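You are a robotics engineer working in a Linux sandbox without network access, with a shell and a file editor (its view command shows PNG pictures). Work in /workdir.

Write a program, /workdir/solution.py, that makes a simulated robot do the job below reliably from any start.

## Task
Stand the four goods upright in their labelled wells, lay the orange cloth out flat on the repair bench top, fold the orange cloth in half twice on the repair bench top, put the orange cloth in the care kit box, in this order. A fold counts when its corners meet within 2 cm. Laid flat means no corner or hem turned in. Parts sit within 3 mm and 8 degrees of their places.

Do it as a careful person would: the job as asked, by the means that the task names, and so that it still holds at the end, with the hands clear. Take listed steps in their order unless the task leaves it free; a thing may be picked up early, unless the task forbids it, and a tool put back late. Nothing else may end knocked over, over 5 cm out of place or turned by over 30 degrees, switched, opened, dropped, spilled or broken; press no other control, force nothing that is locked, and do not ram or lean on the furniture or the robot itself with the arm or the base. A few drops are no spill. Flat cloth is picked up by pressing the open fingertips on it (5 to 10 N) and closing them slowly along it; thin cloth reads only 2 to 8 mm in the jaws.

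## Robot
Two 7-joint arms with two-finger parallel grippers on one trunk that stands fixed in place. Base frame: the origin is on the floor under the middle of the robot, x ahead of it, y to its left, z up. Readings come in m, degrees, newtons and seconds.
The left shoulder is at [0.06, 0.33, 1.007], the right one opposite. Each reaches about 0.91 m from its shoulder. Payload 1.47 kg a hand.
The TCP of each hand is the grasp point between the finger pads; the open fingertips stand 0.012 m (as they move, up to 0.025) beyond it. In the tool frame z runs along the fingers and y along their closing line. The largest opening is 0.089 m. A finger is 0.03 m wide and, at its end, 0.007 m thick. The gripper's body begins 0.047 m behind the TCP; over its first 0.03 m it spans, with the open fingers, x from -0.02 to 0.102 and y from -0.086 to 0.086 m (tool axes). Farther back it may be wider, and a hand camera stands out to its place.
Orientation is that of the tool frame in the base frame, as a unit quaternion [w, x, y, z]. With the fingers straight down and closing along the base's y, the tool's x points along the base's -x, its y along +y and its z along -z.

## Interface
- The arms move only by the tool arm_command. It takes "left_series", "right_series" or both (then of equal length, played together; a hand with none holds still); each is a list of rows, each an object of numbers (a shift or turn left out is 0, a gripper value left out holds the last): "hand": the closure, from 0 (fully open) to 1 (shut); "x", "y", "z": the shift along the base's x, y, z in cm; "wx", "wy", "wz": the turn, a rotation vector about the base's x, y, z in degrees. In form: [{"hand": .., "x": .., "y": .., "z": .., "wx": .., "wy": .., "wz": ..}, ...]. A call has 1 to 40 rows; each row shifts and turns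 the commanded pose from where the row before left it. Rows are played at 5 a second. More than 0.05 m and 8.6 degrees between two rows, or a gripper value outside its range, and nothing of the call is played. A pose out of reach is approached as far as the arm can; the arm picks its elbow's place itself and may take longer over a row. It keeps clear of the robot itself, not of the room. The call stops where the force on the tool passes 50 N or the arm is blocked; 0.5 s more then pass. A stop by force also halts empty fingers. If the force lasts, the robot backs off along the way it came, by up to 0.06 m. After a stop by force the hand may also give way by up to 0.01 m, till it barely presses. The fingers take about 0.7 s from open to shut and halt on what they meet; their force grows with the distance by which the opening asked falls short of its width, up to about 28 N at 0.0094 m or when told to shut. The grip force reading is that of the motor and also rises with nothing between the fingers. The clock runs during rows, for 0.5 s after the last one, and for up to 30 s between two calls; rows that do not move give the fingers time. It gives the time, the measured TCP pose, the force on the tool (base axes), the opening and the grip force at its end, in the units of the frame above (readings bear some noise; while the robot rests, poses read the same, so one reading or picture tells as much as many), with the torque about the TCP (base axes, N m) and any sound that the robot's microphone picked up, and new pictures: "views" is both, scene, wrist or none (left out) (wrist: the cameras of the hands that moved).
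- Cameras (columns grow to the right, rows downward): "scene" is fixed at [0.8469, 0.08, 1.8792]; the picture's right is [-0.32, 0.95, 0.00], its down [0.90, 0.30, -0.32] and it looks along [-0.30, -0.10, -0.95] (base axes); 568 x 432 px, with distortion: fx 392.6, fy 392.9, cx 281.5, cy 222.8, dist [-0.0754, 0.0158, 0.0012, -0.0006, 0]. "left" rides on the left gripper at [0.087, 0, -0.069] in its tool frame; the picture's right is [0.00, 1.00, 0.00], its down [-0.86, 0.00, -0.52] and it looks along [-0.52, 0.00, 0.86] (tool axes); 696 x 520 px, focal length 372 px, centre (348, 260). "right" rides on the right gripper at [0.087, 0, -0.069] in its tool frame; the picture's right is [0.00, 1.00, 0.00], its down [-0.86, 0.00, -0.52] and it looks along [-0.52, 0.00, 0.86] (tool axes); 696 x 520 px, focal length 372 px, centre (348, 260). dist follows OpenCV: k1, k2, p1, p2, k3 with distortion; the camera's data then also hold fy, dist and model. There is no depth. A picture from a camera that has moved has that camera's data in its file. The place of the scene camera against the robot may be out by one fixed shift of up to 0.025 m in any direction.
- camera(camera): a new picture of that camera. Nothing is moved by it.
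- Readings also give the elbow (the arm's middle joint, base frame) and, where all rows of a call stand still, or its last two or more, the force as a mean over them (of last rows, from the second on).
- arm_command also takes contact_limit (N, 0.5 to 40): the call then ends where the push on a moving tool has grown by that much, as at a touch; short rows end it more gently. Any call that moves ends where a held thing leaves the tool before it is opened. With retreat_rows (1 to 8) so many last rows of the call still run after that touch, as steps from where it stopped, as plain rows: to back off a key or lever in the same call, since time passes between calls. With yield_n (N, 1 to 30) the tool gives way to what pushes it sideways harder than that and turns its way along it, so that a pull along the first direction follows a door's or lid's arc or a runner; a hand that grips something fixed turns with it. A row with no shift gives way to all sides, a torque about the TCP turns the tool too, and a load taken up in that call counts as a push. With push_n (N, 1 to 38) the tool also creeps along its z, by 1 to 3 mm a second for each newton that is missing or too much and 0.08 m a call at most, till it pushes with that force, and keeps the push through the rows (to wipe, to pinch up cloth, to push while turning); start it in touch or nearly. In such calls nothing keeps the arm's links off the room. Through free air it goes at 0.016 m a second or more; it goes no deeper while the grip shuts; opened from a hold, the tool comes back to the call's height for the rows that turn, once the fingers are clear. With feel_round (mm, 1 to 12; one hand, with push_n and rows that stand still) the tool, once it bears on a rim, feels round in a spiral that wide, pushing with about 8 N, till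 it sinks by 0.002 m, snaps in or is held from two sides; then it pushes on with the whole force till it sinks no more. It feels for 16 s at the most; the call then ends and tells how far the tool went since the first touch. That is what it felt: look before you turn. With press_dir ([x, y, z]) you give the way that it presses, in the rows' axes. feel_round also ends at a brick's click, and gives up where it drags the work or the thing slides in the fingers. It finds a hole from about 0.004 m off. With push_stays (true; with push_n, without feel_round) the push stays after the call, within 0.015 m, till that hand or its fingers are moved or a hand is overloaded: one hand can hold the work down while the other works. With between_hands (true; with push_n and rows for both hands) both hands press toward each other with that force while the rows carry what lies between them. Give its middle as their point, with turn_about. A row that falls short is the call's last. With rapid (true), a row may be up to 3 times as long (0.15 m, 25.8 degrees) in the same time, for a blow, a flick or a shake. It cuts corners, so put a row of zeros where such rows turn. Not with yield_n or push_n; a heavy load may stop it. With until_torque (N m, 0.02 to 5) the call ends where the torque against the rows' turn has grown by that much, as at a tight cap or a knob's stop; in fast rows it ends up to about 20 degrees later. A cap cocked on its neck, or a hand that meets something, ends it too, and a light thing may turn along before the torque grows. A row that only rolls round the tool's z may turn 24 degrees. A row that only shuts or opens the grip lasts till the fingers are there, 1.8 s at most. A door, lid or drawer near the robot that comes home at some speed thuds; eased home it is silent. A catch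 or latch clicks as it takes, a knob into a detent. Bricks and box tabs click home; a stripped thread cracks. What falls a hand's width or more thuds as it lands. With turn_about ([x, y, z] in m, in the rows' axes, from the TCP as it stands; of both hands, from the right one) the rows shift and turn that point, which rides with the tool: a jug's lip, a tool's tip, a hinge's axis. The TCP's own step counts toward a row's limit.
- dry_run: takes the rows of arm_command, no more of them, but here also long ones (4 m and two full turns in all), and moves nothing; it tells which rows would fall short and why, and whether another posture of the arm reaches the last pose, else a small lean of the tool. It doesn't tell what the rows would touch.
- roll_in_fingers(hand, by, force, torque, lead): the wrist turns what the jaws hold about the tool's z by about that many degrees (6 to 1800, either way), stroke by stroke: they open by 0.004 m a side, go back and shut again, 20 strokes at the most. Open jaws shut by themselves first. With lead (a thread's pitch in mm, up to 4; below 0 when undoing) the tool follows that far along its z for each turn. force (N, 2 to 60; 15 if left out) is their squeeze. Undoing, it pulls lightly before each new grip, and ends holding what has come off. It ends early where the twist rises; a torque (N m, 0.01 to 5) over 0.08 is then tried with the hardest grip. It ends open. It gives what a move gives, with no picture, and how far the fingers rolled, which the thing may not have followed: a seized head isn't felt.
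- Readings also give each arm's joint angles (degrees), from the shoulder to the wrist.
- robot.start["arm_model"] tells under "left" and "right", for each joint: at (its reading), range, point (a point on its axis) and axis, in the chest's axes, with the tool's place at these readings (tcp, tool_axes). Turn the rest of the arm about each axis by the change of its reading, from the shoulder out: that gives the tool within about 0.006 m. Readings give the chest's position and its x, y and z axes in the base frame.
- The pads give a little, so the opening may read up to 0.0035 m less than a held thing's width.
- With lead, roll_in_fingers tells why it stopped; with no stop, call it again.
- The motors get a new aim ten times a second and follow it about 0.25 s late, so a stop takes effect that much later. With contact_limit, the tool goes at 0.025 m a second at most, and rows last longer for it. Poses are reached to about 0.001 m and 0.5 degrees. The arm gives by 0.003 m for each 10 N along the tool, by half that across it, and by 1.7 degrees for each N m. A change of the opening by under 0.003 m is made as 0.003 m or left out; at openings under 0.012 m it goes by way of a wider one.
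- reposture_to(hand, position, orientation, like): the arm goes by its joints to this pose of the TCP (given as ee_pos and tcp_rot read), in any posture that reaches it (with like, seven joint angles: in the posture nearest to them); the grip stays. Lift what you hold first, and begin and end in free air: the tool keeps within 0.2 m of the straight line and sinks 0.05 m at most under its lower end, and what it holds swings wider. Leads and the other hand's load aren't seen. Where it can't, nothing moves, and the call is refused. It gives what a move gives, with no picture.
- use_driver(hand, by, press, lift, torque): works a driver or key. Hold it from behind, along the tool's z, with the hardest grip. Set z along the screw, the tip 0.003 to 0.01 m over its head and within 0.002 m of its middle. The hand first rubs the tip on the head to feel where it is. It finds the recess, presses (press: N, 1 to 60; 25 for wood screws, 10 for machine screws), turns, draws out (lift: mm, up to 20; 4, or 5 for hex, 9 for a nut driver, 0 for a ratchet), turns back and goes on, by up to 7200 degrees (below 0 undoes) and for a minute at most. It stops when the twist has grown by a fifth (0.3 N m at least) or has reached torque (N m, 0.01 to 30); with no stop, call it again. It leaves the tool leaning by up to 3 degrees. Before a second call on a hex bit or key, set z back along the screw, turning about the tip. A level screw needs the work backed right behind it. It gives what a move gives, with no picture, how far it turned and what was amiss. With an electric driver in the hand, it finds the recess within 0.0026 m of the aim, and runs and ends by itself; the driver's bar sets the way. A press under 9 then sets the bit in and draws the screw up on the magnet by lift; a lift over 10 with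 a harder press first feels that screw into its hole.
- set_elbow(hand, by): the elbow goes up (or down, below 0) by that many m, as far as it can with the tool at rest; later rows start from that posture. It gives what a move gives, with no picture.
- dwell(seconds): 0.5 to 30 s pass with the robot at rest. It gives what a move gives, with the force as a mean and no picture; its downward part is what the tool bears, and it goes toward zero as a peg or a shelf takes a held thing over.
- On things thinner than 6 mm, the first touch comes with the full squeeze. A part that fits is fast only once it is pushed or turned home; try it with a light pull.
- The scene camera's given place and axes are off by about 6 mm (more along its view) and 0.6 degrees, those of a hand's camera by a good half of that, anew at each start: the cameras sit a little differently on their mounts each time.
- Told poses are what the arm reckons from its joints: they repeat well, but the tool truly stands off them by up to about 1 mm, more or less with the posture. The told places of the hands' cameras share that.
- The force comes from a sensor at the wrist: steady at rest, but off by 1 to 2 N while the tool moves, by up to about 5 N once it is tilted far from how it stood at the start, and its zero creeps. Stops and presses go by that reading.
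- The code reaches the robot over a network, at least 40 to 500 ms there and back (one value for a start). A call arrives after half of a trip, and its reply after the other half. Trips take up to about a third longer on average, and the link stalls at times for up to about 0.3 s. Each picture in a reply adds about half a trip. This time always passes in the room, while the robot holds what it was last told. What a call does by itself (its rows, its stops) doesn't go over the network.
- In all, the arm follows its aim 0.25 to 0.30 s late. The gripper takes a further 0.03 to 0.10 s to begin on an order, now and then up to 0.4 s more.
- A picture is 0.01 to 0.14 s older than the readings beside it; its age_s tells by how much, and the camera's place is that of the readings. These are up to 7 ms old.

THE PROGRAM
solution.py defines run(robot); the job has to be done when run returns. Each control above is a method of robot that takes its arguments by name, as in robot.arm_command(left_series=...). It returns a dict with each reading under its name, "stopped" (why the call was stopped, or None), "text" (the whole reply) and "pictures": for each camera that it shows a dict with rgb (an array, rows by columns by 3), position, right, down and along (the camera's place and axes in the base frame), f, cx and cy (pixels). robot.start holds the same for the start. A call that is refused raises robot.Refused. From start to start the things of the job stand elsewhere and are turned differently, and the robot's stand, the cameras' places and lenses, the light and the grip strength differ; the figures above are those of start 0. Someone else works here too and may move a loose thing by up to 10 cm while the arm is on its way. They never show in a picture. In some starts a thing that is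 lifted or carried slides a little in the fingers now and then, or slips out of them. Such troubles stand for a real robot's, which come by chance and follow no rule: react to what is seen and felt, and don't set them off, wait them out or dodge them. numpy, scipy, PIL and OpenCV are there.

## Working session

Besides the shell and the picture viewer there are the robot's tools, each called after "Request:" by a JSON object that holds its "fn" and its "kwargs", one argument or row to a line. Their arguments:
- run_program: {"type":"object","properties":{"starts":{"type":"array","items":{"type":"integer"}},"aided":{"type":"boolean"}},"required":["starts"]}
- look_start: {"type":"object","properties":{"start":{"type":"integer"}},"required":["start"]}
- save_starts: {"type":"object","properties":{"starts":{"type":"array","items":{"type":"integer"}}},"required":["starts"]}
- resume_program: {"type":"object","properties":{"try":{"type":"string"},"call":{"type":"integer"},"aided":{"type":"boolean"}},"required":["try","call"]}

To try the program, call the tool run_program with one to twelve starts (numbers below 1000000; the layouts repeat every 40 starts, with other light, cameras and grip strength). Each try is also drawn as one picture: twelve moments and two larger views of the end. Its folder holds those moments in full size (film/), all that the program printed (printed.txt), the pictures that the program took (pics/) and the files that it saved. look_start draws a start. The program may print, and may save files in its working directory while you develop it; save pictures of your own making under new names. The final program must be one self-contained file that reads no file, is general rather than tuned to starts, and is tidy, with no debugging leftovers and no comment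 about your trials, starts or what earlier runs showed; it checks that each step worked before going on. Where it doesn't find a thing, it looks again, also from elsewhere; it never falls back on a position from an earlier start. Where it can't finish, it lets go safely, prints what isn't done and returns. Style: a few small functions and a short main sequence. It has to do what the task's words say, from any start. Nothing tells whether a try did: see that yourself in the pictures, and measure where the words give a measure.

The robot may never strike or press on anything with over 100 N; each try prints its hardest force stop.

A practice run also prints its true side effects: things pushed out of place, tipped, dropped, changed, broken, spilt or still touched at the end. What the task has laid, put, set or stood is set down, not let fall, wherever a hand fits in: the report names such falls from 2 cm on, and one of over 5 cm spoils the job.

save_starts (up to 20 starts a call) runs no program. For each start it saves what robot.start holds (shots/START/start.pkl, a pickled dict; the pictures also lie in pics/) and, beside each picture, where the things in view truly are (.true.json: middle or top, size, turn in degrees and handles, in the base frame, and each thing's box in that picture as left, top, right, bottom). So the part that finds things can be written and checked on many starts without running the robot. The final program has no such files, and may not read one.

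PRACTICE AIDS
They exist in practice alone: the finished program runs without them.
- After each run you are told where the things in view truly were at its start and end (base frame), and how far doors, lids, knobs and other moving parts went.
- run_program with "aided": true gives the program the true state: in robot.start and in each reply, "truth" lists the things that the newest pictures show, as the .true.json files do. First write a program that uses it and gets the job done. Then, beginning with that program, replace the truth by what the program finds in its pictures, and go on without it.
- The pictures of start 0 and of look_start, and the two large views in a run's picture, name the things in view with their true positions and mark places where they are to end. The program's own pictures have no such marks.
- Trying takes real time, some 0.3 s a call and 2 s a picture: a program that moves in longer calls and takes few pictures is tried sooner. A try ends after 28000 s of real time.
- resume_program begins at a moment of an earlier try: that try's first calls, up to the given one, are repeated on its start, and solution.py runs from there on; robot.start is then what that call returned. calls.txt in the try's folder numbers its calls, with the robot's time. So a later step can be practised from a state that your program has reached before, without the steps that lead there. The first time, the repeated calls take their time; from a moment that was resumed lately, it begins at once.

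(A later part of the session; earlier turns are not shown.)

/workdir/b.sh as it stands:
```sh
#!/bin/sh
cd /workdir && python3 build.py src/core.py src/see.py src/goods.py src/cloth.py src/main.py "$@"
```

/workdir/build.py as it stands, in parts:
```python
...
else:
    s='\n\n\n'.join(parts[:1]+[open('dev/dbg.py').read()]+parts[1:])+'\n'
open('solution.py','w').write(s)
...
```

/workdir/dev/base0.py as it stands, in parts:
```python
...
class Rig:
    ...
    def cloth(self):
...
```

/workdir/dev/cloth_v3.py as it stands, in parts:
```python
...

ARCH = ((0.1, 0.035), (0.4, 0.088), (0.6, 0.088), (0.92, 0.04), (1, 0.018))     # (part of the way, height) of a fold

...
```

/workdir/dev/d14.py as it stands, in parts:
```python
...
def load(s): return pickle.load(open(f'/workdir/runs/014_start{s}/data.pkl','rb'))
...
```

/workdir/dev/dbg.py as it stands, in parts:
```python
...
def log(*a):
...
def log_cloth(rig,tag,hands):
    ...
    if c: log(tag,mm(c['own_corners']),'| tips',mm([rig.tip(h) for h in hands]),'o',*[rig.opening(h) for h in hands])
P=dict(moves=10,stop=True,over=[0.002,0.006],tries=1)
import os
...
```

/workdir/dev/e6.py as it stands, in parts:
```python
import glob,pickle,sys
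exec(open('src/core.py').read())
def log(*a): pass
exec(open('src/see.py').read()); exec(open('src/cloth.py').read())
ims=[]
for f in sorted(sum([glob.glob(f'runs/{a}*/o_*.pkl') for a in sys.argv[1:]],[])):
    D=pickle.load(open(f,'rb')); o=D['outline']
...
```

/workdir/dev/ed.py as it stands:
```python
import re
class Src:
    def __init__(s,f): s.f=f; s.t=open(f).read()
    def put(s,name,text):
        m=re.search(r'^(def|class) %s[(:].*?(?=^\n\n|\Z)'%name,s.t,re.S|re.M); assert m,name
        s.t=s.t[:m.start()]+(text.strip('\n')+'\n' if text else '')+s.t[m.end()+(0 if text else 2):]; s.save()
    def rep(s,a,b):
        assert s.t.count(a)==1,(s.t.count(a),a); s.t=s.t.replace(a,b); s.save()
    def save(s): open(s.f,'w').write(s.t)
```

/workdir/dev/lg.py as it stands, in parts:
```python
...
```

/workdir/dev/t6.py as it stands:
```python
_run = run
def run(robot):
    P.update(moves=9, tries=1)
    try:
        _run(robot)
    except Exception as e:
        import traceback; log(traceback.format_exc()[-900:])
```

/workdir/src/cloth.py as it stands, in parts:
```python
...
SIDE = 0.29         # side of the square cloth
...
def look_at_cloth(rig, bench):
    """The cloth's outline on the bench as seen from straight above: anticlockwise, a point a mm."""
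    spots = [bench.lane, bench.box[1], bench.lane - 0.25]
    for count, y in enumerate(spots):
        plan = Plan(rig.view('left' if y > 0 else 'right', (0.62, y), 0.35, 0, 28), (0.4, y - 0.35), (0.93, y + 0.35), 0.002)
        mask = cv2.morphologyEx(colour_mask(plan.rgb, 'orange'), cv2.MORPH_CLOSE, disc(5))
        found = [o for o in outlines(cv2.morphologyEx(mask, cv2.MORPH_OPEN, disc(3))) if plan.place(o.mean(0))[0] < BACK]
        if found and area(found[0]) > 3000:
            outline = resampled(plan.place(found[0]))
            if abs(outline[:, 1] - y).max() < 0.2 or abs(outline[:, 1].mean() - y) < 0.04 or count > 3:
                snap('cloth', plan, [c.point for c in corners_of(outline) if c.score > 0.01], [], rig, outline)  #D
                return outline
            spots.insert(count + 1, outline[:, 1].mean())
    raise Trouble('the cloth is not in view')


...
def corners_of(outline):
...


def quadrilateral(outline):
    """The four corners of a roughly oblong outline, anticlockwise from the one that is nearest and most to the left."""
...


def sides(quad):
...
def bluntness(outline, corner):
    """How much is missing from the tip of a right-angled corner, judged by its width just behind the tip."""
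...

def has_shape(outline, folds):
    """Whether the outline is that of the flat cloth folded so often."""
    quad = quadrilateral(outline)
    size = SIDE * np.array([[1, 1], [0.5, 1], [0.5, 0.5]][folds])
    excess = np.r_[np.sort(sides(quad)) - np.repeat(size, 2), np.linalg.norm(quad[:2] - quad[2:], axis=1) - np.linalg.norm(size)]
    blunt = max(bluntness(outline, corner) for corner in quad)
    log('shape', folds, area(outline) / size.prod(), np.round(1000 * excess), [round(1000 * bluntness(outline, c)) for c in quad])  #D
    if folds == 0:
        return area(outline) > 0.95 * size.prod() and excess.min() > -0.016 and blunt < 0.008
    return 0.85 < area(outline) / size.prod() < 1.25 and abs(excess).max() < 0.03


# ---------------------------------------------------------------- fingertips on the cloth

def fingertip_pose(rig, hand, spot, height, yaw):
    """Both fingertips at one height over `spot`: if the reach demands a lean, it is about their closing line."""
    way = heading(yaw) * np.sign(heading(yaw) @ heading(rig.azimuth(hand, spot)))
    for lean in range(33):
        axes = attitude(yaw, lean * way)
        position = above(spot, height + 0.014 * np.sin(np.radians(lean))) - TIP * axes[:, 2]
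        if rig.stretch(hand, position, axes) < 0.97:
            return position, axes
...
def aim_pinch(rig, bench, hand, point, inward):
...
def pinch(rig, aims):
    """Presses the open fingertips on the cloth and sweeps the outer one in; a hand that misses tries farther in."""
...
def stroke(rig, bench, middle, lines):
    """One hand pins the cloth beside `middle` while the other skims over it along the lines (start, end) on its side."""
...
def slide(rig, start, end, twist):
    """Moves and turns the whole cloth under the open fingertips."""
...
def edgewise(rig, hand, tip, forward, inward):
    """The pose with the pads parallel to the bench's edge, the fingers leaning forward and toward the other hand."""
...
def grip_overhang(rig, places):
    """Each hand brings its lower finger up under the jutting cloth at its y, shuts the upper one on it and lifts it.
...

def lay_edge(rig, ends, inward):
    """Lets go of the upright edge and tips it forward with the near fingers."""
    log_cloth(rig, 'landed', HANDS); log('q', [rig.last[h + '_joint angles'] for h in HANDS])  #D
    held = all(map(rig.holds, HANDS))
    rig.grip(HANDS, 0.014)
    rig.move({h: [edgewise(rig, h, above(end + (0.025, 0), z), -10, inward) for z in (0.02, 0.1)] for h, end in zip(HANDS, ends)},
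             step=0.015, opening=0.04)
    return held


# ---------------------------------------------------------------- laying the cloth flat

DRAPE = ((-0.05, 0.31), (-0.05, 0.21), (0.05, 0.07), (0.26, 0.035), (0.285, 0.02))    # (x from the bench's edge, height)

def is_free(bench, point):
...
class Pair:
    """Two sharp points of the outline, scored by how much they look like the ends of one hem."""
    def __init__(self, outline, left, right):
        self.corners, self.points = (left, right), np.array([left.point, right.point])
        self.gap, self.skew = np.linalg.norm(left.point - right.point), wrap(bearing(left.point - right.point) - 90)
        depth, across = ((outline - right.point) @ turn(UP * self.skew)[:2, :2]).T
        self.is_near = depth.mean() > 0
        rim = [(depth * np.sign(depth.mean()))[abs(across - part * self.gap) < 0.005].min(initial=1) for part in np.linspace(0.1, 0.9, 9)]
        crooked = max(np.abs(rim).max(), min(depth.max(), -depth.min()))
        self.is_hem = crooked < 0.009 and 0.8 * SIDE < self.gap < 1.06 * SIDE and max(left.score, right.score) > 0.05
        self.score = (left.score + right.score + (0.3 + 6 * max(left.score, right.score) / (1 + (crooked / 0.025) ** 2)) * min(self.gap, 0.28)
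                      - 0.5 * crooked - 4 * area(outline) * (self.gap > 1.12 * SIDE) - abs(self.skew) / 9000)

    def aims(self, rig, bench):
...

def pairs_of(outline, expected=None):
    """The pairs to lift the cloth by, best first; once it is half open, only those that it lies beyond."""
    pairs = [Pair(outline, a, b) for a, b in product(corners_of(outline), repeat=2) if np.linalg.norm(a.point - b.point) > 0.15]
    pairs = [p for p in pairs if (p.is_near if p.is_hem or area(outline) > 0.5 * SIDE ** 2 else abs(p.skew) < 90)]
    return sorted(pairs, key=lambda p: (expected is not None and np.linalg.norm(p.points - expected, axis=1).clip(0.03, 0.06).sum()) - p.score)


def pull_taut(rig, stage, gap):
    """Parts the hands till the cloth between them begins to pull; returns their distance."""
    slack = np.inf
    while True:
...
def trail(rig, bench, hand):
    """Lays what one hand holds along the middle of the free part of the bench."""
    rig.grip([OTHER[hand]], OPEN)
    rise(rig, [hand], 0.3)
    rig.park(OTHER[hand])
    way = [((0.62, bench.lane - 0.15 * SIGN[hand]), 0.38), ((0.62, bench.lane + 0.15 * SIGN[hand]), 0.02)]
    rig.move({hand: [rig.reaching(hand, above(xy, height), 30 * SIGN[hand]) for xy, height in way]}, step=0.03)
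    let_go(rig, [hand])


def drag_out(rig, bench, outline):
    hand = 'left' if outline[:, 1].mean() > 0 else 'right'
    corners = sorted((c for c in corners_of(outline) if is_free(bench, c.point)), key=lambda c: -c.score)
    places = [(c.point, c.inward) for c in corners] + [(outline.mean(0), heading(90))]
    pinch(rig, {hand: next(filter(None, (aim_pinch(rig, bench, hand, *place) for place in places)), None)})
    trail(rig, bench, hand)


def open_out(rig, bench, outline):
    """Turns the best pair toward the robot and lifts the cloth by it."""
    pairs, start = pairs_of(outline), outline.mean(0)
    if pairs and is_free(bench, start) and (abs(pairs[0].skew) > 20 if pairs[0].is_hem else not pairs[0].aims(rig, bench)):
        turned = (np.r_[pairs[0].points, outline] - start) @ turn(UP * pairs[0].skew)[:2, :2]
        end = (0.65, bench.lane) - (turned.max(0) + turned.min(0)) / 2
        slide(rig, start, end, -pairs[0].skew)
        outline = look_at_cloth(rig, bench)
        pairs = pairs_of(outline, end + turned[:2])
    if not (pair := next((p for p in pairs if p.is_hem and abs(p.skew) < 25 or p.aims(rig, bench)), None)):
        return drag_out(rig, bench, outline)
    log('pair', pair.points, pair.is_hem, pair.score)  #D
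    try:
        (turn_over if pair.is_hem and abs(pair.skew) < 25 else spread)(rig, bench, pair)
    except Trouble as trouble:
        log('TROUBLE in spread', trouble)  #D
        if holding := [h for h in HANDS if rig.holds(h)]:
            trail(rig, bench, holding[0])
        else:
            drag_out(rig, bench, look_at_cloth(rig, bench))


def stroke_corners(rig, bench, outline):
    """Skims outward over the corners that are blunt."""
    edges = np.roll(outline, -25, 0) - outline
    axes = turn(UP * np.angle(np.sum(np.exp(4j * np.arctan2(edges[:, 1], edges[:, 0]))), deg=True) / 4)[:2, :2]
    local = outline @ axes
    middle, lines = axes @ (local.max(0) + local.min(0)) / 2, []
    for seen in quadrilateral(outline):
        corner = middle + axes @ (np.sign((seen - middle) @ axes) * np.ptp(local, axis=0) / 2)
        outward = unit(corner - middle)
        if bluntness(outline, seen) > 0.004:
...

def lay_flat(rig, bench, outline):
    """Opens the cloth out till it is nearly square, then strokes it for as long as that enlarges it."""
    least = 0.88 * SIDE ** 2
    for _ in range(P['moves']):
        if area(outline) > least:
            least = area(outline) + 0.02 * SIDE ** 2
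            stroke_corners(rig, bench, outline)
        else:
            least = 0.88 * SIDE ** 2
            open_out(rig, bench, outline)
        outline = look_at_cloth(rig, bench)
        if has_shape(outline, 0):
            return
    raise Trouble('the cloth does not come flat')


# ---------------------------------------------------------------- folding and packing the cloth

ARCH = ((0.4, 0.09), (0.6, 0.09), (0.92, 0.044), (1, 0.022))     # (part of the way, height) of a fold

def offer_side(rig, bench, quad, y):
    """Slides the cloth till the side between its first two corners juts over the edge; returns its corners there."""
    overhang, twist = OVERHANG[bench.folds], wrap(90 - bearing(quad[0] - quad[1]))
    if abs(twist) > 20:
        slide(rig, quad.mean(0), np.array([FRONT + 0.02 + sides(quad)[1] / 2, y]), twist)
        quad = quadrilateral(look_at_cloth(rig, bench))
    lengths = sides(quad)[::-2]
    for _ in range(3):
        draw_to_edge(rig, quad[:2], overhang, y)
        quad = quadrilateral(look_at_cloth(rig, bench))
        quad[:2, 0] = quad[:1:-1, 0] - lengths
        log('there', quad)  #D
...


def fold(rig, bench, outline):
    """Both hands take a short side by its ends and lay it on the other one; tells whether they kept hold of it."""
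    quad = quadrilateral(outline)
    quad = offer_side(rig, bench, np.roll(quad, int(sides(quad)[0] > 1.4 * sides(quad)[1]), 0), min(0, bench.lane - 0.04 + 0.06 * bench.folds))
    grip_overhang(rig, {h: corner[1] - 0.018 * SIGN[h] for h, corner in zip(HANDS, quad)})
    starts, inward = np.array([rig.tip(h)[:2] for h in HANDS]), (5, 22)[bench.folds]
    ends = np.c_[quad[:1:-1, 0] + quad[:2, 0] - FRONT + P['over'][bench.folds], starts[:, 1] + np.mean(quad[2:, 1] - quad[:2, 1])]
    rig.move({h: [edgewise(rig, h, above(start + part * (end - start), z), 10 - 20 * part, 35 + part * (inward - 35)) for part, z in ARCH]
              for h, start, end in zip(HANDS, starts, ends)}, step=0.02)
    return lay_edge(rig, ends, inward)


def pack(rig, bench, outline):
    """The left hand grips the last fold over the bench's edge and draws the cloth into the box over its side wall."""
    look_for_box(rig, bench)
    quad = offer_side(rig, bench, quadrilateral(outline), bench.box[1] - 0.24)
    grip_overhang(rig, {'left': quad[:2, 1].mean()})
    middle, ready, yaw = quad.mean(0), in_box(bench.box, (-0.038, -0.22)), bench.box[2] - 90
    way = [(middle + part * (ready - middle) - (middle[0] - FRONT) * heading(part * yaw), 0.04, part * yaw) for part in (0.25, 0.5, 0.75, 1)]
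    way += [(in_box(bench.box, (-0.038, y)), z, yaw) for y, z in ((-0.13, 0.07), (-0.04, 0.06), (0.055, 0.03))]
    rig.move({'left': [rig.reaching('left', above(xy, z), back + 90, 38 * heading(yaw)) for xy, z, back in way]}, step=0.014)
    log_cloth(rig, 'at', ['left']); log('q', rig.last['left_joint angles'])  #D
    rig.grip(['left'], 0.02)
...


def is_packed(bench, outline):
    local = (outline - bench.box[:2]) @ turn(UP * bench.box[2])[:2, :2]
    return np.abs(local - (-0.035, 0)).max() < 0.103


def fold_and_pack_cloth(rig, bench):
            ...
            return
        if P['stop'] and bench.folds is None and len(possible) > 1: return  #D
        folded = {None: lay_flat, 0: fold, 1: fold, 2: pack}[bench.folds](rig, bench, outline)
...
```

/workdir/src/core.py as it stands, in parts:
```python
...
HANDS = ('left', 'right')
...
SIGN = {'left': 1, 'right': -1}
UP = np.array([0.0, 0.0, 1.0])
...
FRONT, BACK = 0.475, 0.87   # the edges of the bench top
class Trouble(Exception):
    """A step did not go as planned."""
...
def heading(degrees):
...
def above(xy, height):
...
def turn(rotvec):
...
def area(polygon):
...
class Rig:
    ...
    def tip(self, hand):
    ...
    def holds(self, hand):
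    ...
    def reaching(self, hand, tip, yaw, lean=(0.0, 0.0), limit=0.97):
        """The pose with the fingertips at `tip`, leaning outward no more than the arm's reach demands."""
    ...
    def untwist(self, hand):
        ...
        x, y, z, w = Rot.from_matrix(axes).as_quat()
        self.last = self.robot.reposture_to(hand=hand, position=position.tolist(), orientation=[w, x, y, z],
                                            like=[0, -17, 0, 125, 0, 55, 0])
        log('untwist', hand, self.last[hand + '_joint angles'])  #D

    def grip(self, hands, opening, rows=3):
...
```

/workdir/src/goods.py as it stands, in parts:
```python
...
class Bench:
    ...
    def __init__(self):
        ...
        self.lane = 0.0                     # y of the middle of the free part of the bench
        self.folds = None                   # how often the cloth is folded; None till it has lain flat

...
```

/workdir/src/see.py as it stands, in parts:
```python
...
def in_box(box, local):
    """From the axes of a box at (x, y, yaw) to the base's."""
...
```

View /workdir/v/m.png

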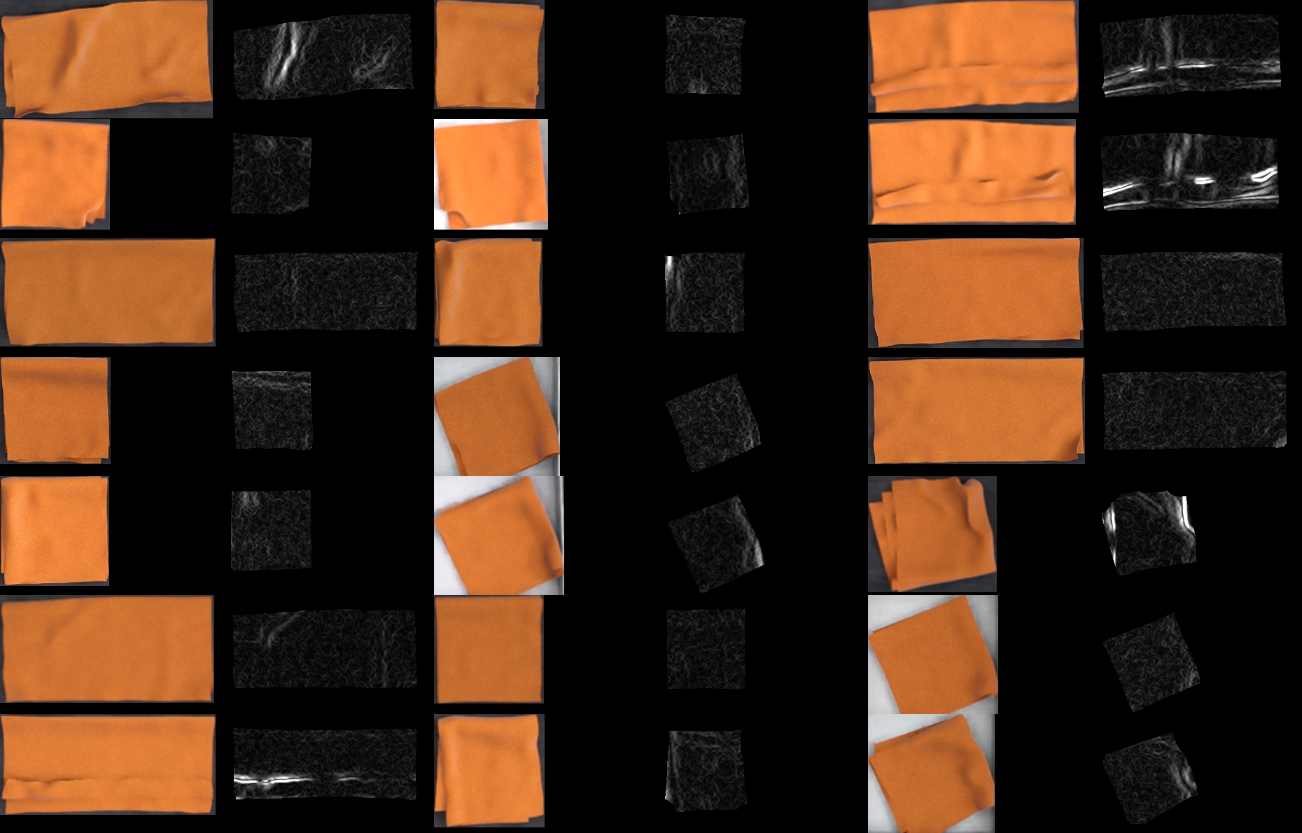

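```bash
cd /workdir && cp src/cloth.py dev/cloth_v4.py && python3 - <<'E'
exec(open('dev/ed.py').read())
c=Src('src/core.py')
c.rep("""        self.last = self.robot.reposture_to(hand=hand, position=position.tolist(), orientation=[w, x, y, z],
                                            like=[0, -17, 0, 125, 0, 55, 0])
""","""        with suppress(self.robot.Refused):
            self.last = self.robot.reposture_to(hand=hand, position=position.tolist(), orientation=[w, x, y, z],
                                                like=[0, -17, 0, 125, 0, 55, 0])
""")
g=Src('src/goods.py')
g.rep("""        self.folds = None  ""","""        self.plan = None                    # the newest picture of the cloth
        self.folds = None  """)
s=Src('src/cloth.py')
s.rep("""                return outline
            spots.insert""","""                bench.plan = plan
                return outline
            spots.insert""")
s.put('has_shape','''
def has_shape(outline, folds):
    """Whether the outline is that of the flat cloth folded so often."""
    quad = quadrilateral(outline)
    size = SIDE * np.array([[1, 1], [0.5, 1], [0.5, 0.5]][folds])
    excess = np.r_[np.sort(sides(quad)) - np.repeat(size, 2), np.linalg.norm(quad[:2] - quad[2:], axis=1) - np.linalg.norm(size)]
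    blunt = max(bluntness(outline, corner) for corner in quad)
    log('shape', folds, area(outline) / size.prod(), np.round(1000 * excess), [round(1000 * bluntness(outline, c)) for c in quad])  #D
    if folds == 0:
        return area(outline) > 0.97 * size.prod() and excess.min() > -0.016 and blunt < 0.008
    return 0.9 < area(outline) / size.prod() < 1.2 and abs(excess).max() < 0.025


def falls_short(plan, outline):
    """Whether the edge of the top layer shows across the far half of the folded cloth."""
    corners = np.sort(np.int32((quadrilateral(outline) - plan.low) / plan.step), 0)
    shade = cv2.GaussianBlur(np.log1p(np.float32(plan.rgb[..., 1])), (0, 0), 1.3)
    shade = shade[corners[2, 0] - 75:corners[2, 0] - 17, corners[1, 1] + 15:corners[2, 1] - 15]
    log('short', (np.abs(shade[2:] - shade[:-2]).max(0) > 0.05).mean())  #D
    return (np.abs(shade[2:] - shade[:-2]).max(0) > 0.05).mean() > 0.3
''')
s.put('lay_edge','''
def lay_edge(rig, ends, inward):
    """Lets go of the upright edge and wipes it down forward with the near fingers; tells whether both hands still held it."""
    log_cloth(rig, 'landed', HANDS); log('q', [rig.last[h + '_joint angles'] for h in HANDS])  #D
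    held = all(map(rig.holds, HANDS))
    rig.grip(HANDS, 0.02)
    rig.move({h: [edgewise(rig, h, above(end + (x, 0), z), -10, inward) for x, z in ((0.01, 0.017), (0.04, 0.017), (0.05, 0.1))]
              for h, end in zip(HANDS, ends)}, step=0.012)
    return held
''')
s.rep("(0.26, 0.035), (0.285, 0.02))","(0.26, 0.035), (0.285, 0.018))")
s.rep("(0.92, 0.044), (1, 0.022))","(0.92, 0.04), (1, 0.018))")
s.put('pairs_of','''
def pairs_of(outline, expected=None):
    """The pairs to lift the cloth by, best first: those that it lies beyond, but not the one that it was last laid down by."""
    pairs = [Pair(outline, a, b) for a, b in product(corners_of(outline), repeat=2) if np.linalg.norm(a.point - b.point) > 0.15]
    if area(outline) < 0.33 * SIDE ** 2:
        pairs = [p for p in pairs if abs(p.skew) < 90]
    else:
        pairs = [p for p in pairs if p.is_near and p.points[:, 0].min() < FRONT + 0.25]
    return sorted(pairs, key=lambda p: (expected is not None and 5 * np.linalg.norm(p.points - expected, axis=1).clip(0.03).sum()) - p.score)
''')
s.rep("self.is_hem = crooked < 0.009 and 0.8 * SIDE < self.gap < 1.06 * SIDE and max(left.score, right.score) > 0.05",
      "self.is_hem = self.is_near and crooked < 0.011 and 0.85 < self.gap / SIDE < 1.06 and min(left.score, right.score) > 0.04")
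s.rep("above(xy, height), 30 * SIGN[hand])","above(xy, height), 70 * SIGN[hand])")
s.put('drag_out','''
def drag_out(rig, bench, outline):
    """Lets the cloth hang from its outermost point, which parts its layers, and lays it down anew."""
    middle = outline.mean(0)
    corners = sorted((c for c in corners_of(outline) if is_free(bench, c.point)), key=lambda c: -np.linalg.norm(c.point - middle))
    for point, inward in [(c.point, c.inward) for c in corners] + [(middle, heading(90))]:
        hand = 'left' if point[1] > 0 else 'right'
        if aimed := aim_pinch(rig, bench, hand, point, inward):
            break
    log('drag', hand, point)  #D
    pinch(rig, {hand: aimed})
    trail(rig, bench, hand)
''')
s.put('open_out','''
def open_out(rig, bench, outline):
    """Turns the best pair toward the robot and lifts the cloth by it; returns the move that came of it."""
    pairs, start = pairs_of(outline), outline.mean(0)
    if pairs and is_free(bench, start) and (abs(pairs[0].skew) > 20 if pairs[0].is_hem else not pairs[0].aims(rig, bench)):
        turned = (np.r_[pairs[0].points, outline] - start) @ turn(UP * pairs[0].skew)[:2, :2]
        end = (0.65, bench.lane) - (turned.max(0) + turned.min(0)) / 2
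        slide(rig, start, end, -pairs[0].skew)
        outline = look_at_cloth(rig, bench)
        pairs = pairs_of(outline, end + turned[:2])
    if pair := next((p for p in pairs if p.is_hem and abs(p.skew) < 25 or p.aims(rig, bench)), None):
        log('pair', pair.points, pair.is_hem, pair.score)  #D
        move = turn_over if pair.is_hem and abs(pair.skew) < 25 else spread
        try:
            move(rig, bench, pair)
            return move
        except Trouble:
            import sys; log('TROUBLE in spread', sys.exc_info()[1])  #D
            if holding := [h for h in HANDS if rig.holds(h)]:
                trail(rig, bench, holding[0])
                return trail
    drag_out(rig, bench, look_at_cloth(rig, bench))
    return drag_out


def is_doubled(outline):
    """Whether the spread cloth is folded so evenly that its two layers can't be pinched apart."""
    nearest = outline[np.argmin(outline[:, 0])]
    tips = [c for c in corners_of(outline) if c.angle < 115 and 0.03 < np.linalg.norm(c.point - nearest) < 0.12]
    return 0.33 < area(outline) / SIDE ** 2 < 0.48 and not tips
''')
s.put('lay_flat','''
def lay_flat(rig, bench, outline):
    """Opens the cloth out till it has been laid down by a hem, and then strokes its corners if need be."""
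    move, sizes = None, [0, 0]
    for _ in range(P['moves']):
        sizes.append(area(outline) / SIDE ** 2)
        if move is turn_over and sizes[-1] > 0.9:
            move = stroke_corners(rig, bench, outline)
        elif move in (spread, turn_over) and (is_doubled(outline) or sizes[-1] < min(0.7, sizes[-3] + 0.04)):
            move = drag_out(rig, bench, outline)
        else:
            move = open_out(rig, bench, outline)
        outline = look_at_cloth(rig, bench)
        if has_shape(outline, 0) and move is not spread:
            return
    raise Trouble('the cloth does not come flat')
''')
s.put('fold','''
def fold(rig, bench, outline):
    """Both hands take a short side by its ends and lay it on the other one; tells whether it came to lie there.

    Of the flat cloth they take the side that it was laid down by, whose corners are the least creased."""
    quad = quadrilateral(outline)
    quad = np.roll(quad, int(sides(quad)[0] > sides(quad)[1]) if bench.folds else 2, 0)
    quad = offer_side(rig, bench, quad, min(0, bench.lane - 0.04 + 0.06 * bench.folds))
    grip_overhang(rig, {h: corner[1] - 0.018 * SIGN[h] for h, corner in zip(HANDS, quad)})
    starts, inward = np.array([rig.tip(h)[:2] for h in HANDS]), (5, 22)[bench.folds]
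    ends = np.c_[quad[:1:-1, 0] + quad[:2, 0] - FRONT + P['over'][bench.folds], starts[:, 1] + np.mean(quad[2:, 1] - quad[:2, 1])]
    rig.move({h: [edgewise(rig, h, above(start + part * (end - start), z), 10 - 20 * part, 35 + part * (inward - 35)) for part, z in ARCH]
              for h, start, end in zip(HANDS, starts, ends)}, step=0.02)
    if not lay_edge(rig, ends, inward) or not has_shape(outline := look_at_cloth(rig, bench), bench.folds + 1):
        return False
    if falls_short(bench.plan, outline):
        stroke(rig, bench, outline.mean(0) - (0.03, 0), [(end - (0.06, 0), end + (0.03, 0)) for end in ends])
        outline = look_at_cloth(rig, bench)
    return has_shape(outline, bench.folds + 1) and not falls_short(bench.plan, outline)
''')
s.rep("""slide(rig, quad.mean(0), np.array([FRONT + 0.02 + sides(quad)[1] / 2, y]), twist)""",
      """slide(rig, quad.mean(0), np.array([FRONT + 0.04 + sides(quad)[1] / 2, bench.lane]), twist)""")
s.rep("""    way = [(middle + part * (ready - middle) - (middle[0] - FRONT) * heading(part * yaw), 0.04, part * yaw) for part in (0.25, 0.5, 0.75, 1)]
    way += [(in_box(bench.box, (-0.038, y)), z, yaw) for y, z in ((-0.13, 0.07), (-0.04, 0.06), (0.055, 0.03))]
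    rig.move({'left': [rig.reaching('left', above(xy, z), back + 90, 38 * heading(yaw)) for xy, z, back in way]}, step=0.014)
""","""    way = [(middle + part * (ready - middle) - (middle[0] - FRONT) * heading(part * yaw), 0.04, part) for part in (0.25, 0.5, 0.75, 1)]
    way += [(in_box(bench.box, (-0.038, y)), z, 1) for y, z in ((-0.13, 0.07), (-0.04, 0.06), (0.048, 0.03))]
    rig.move({'left': [rig.reaching('left', above(xy, z), 90 + part * (yaw - 14), 38 * heading(yaw - 20 * part)) for xy, z, part in way]},
             step=0.014)
""")
s.rep("return np.abs(local - (-0.035, 0)).max() < 0.103","return np.abs(local - (-0.035, 0)).max() < 0.112")
s.rep("""        if P['stop'] and""","""        if not is_free(bench, outline.mean(0)):
            bench.folds = None
        if P['stop'] and""")
d=Src('dev/dbg.py'); d.rep("over=[0.002,0.006]","over=[0.0,-0.008]")
E
sed -n '/^def stroke(/,/^def slide/p' src/cloth.py | head -20; python3 dev/lg.py 035_start8 '\] q' ; python3 dev/lg.py 035_start11 '\] q' 0 7
```

```text
def stroke(rig, bench, middle, lines):
    """One hand pins the cloth beside `middle` while the other skims over it along the lines (start, end) on its side."""
    for hand, other in OTHER.items():
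        mine = [(aim(rig, bench, hand, start, unit(end - start), np.linalg.norm(end - start) + 0.015, 0.012), end - start)
                for start, end in lines if SIGN[hand] * (end - middle)[1] > 0]
        path = [(aimed[0][0] + np.r_[part * line, height], aimed[0][1]) for aimed, line in mine if aimed
                for part, height in ((-0.1, 0.04), (-0.1, 0.003), (0, 0.001), (1, 0.001), (1.15, 0.05))]
        if path and (pin := fingertip_pose(rig, other, middle + (0, 0.08 * SIGN[other]), 0.002, 0)):
            rig.park(hand)
            touch_down(rig, {other: pin}, 0.05)
            rig.command({other: [{}] * 4}, push_n=9, push_stays=True)
            rig.move({hand: path[:1]}, opening=0.012)
            rig.move({hand: path[1:]}, step=0.012)
            rig.park(*HANDS)


def slide(rig, start, end, twist):
c178 q [3,1.9] [[39,16,-3,133,171,10,-52],[4,6,10,149,134,20,-34]]
c180 q [[23,60,-4,53,14,63,105],[11,59,-4,53,11,73,95]]
c201 q [4,4] [[44,17,-7,132,170,10,-49],[24,14,7,137,166,12,-52]]
c203 q [[16,63,-.9,51,29,64,95],[10,63,6,50,22,66,96]]
c222 q [5] [[42,16,-6,133,172,12,-52]]
c224 q [-18,35,3,100,40,63,-39]
c197 q [5,-.4] [[33,15,.8,135,169,12,-53],[-34,10,49,147,142,15,-45]]
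c199 q [[15,62,8,51,1.8,57,108],[-8,67,39,50,-30,70,110]]
c217 q [4,5] [[35,15,-.4,134,171,12,-54],[8,6,9,148,136,19,-34]]
c219 q [[21,61,-3,51,13,64,105],[11,60,-5,51,12,73,95]]
c240 q [6,.9] [[40,16,-4,132,170,11,-50],[28,14,5,136,166,12,-51]]
c242 q [[15,63,.3,51,28,63,95],[12,62,3,52,25,63,95]]
c261 q [5] [[40,16,-4,133,170,11,-51]]
```

```bash
cd /workdir && python3 - <<'E'
exec(open('dev/ed.py').read())
s=Src('src/cloth.py')
s.rep("""            move = drag_out(rig, bench, outline)
        else:""","""            move, sizes = drag_out(rig, bench, outline), [0, 0]
        else:""")
E
cat > dev/e7.py <<'E'
import glob,pickle,sys
exec(open('src/core.py').read())
def log(*a): pass
exec(open('src/see.py').read()); exec(open('src/cloth.py').read())
ims=[]
for f in sorted(sum([glob.glob(f'runs/{a}*/o_*.pkl') for a in sys.argv[1:]],[])):
    D=pickle.load(open(f,'rb')); o=D['outline']
    if has_shape(o,1) or has_shape(o,2) or o[:,0].min()<0.47 or (o[:,0].max()<0.77 and area(o)>0.03): continue
    im=cv2.imdecode(D['rgb'],1); px=lambda q:tuple(int(v) for v in ((q-D['low'])*1000)[::-1])
    ps=pairs_of(o)
    if ps: cv2.line(im,px(ps[0].points[0]),px(ps[0].points[1]),(0,255,0) if ps[0].is_hem else (255,255,255),4)
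    im=cv2.resize(im[30:470,130:570],(150,150),interpolation=cv2.INTER_AREA)
    cv2.putText(im,f[14:-4].replace('/o_',' ')+(' DBL' if is_doubled(o) else ''),(2,12),0,0.4,(255,255,0)); ims.append(im)
while len(ims)%10: ims.append(0*ims[0])
cv2.imwrite('v/m.png',np.vstack([np.hstack(ims[k:k+10]) for k in range(0,len(ims),10)])[...,::-1])
E
python3 dev/e7.py 035
```

```text
(no output)
```

View /workdir/v/m.png

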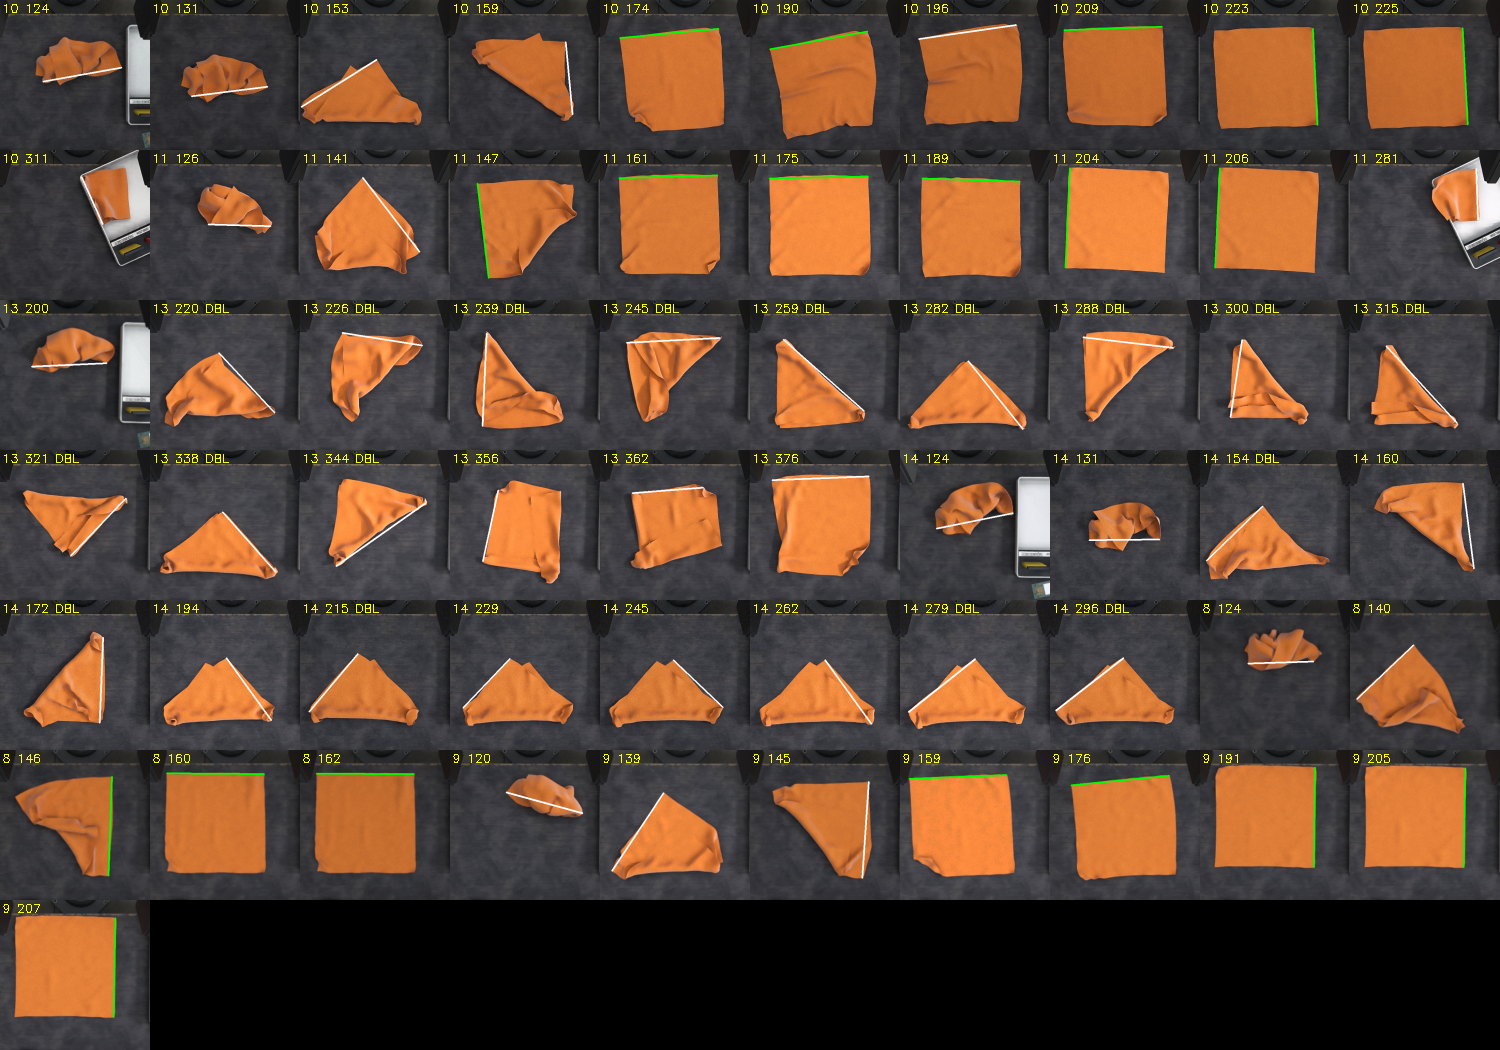

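```bash
cd /workdir && python3 - <<'E'
exec(open('dev/ed.py').read())
s=Src('src/cloth.py')
s.rep("- abs(self.skew) / 9000)","- abs(self.skew) * area(outline) / 100)")
E
sed -i 's/moves=9/moves=10/' dev/t6.py; ./b.sh dev/t6.py; python3 -c "import ast;ast.parse(open('solution.py').read())"
```

```text
(no output)
```

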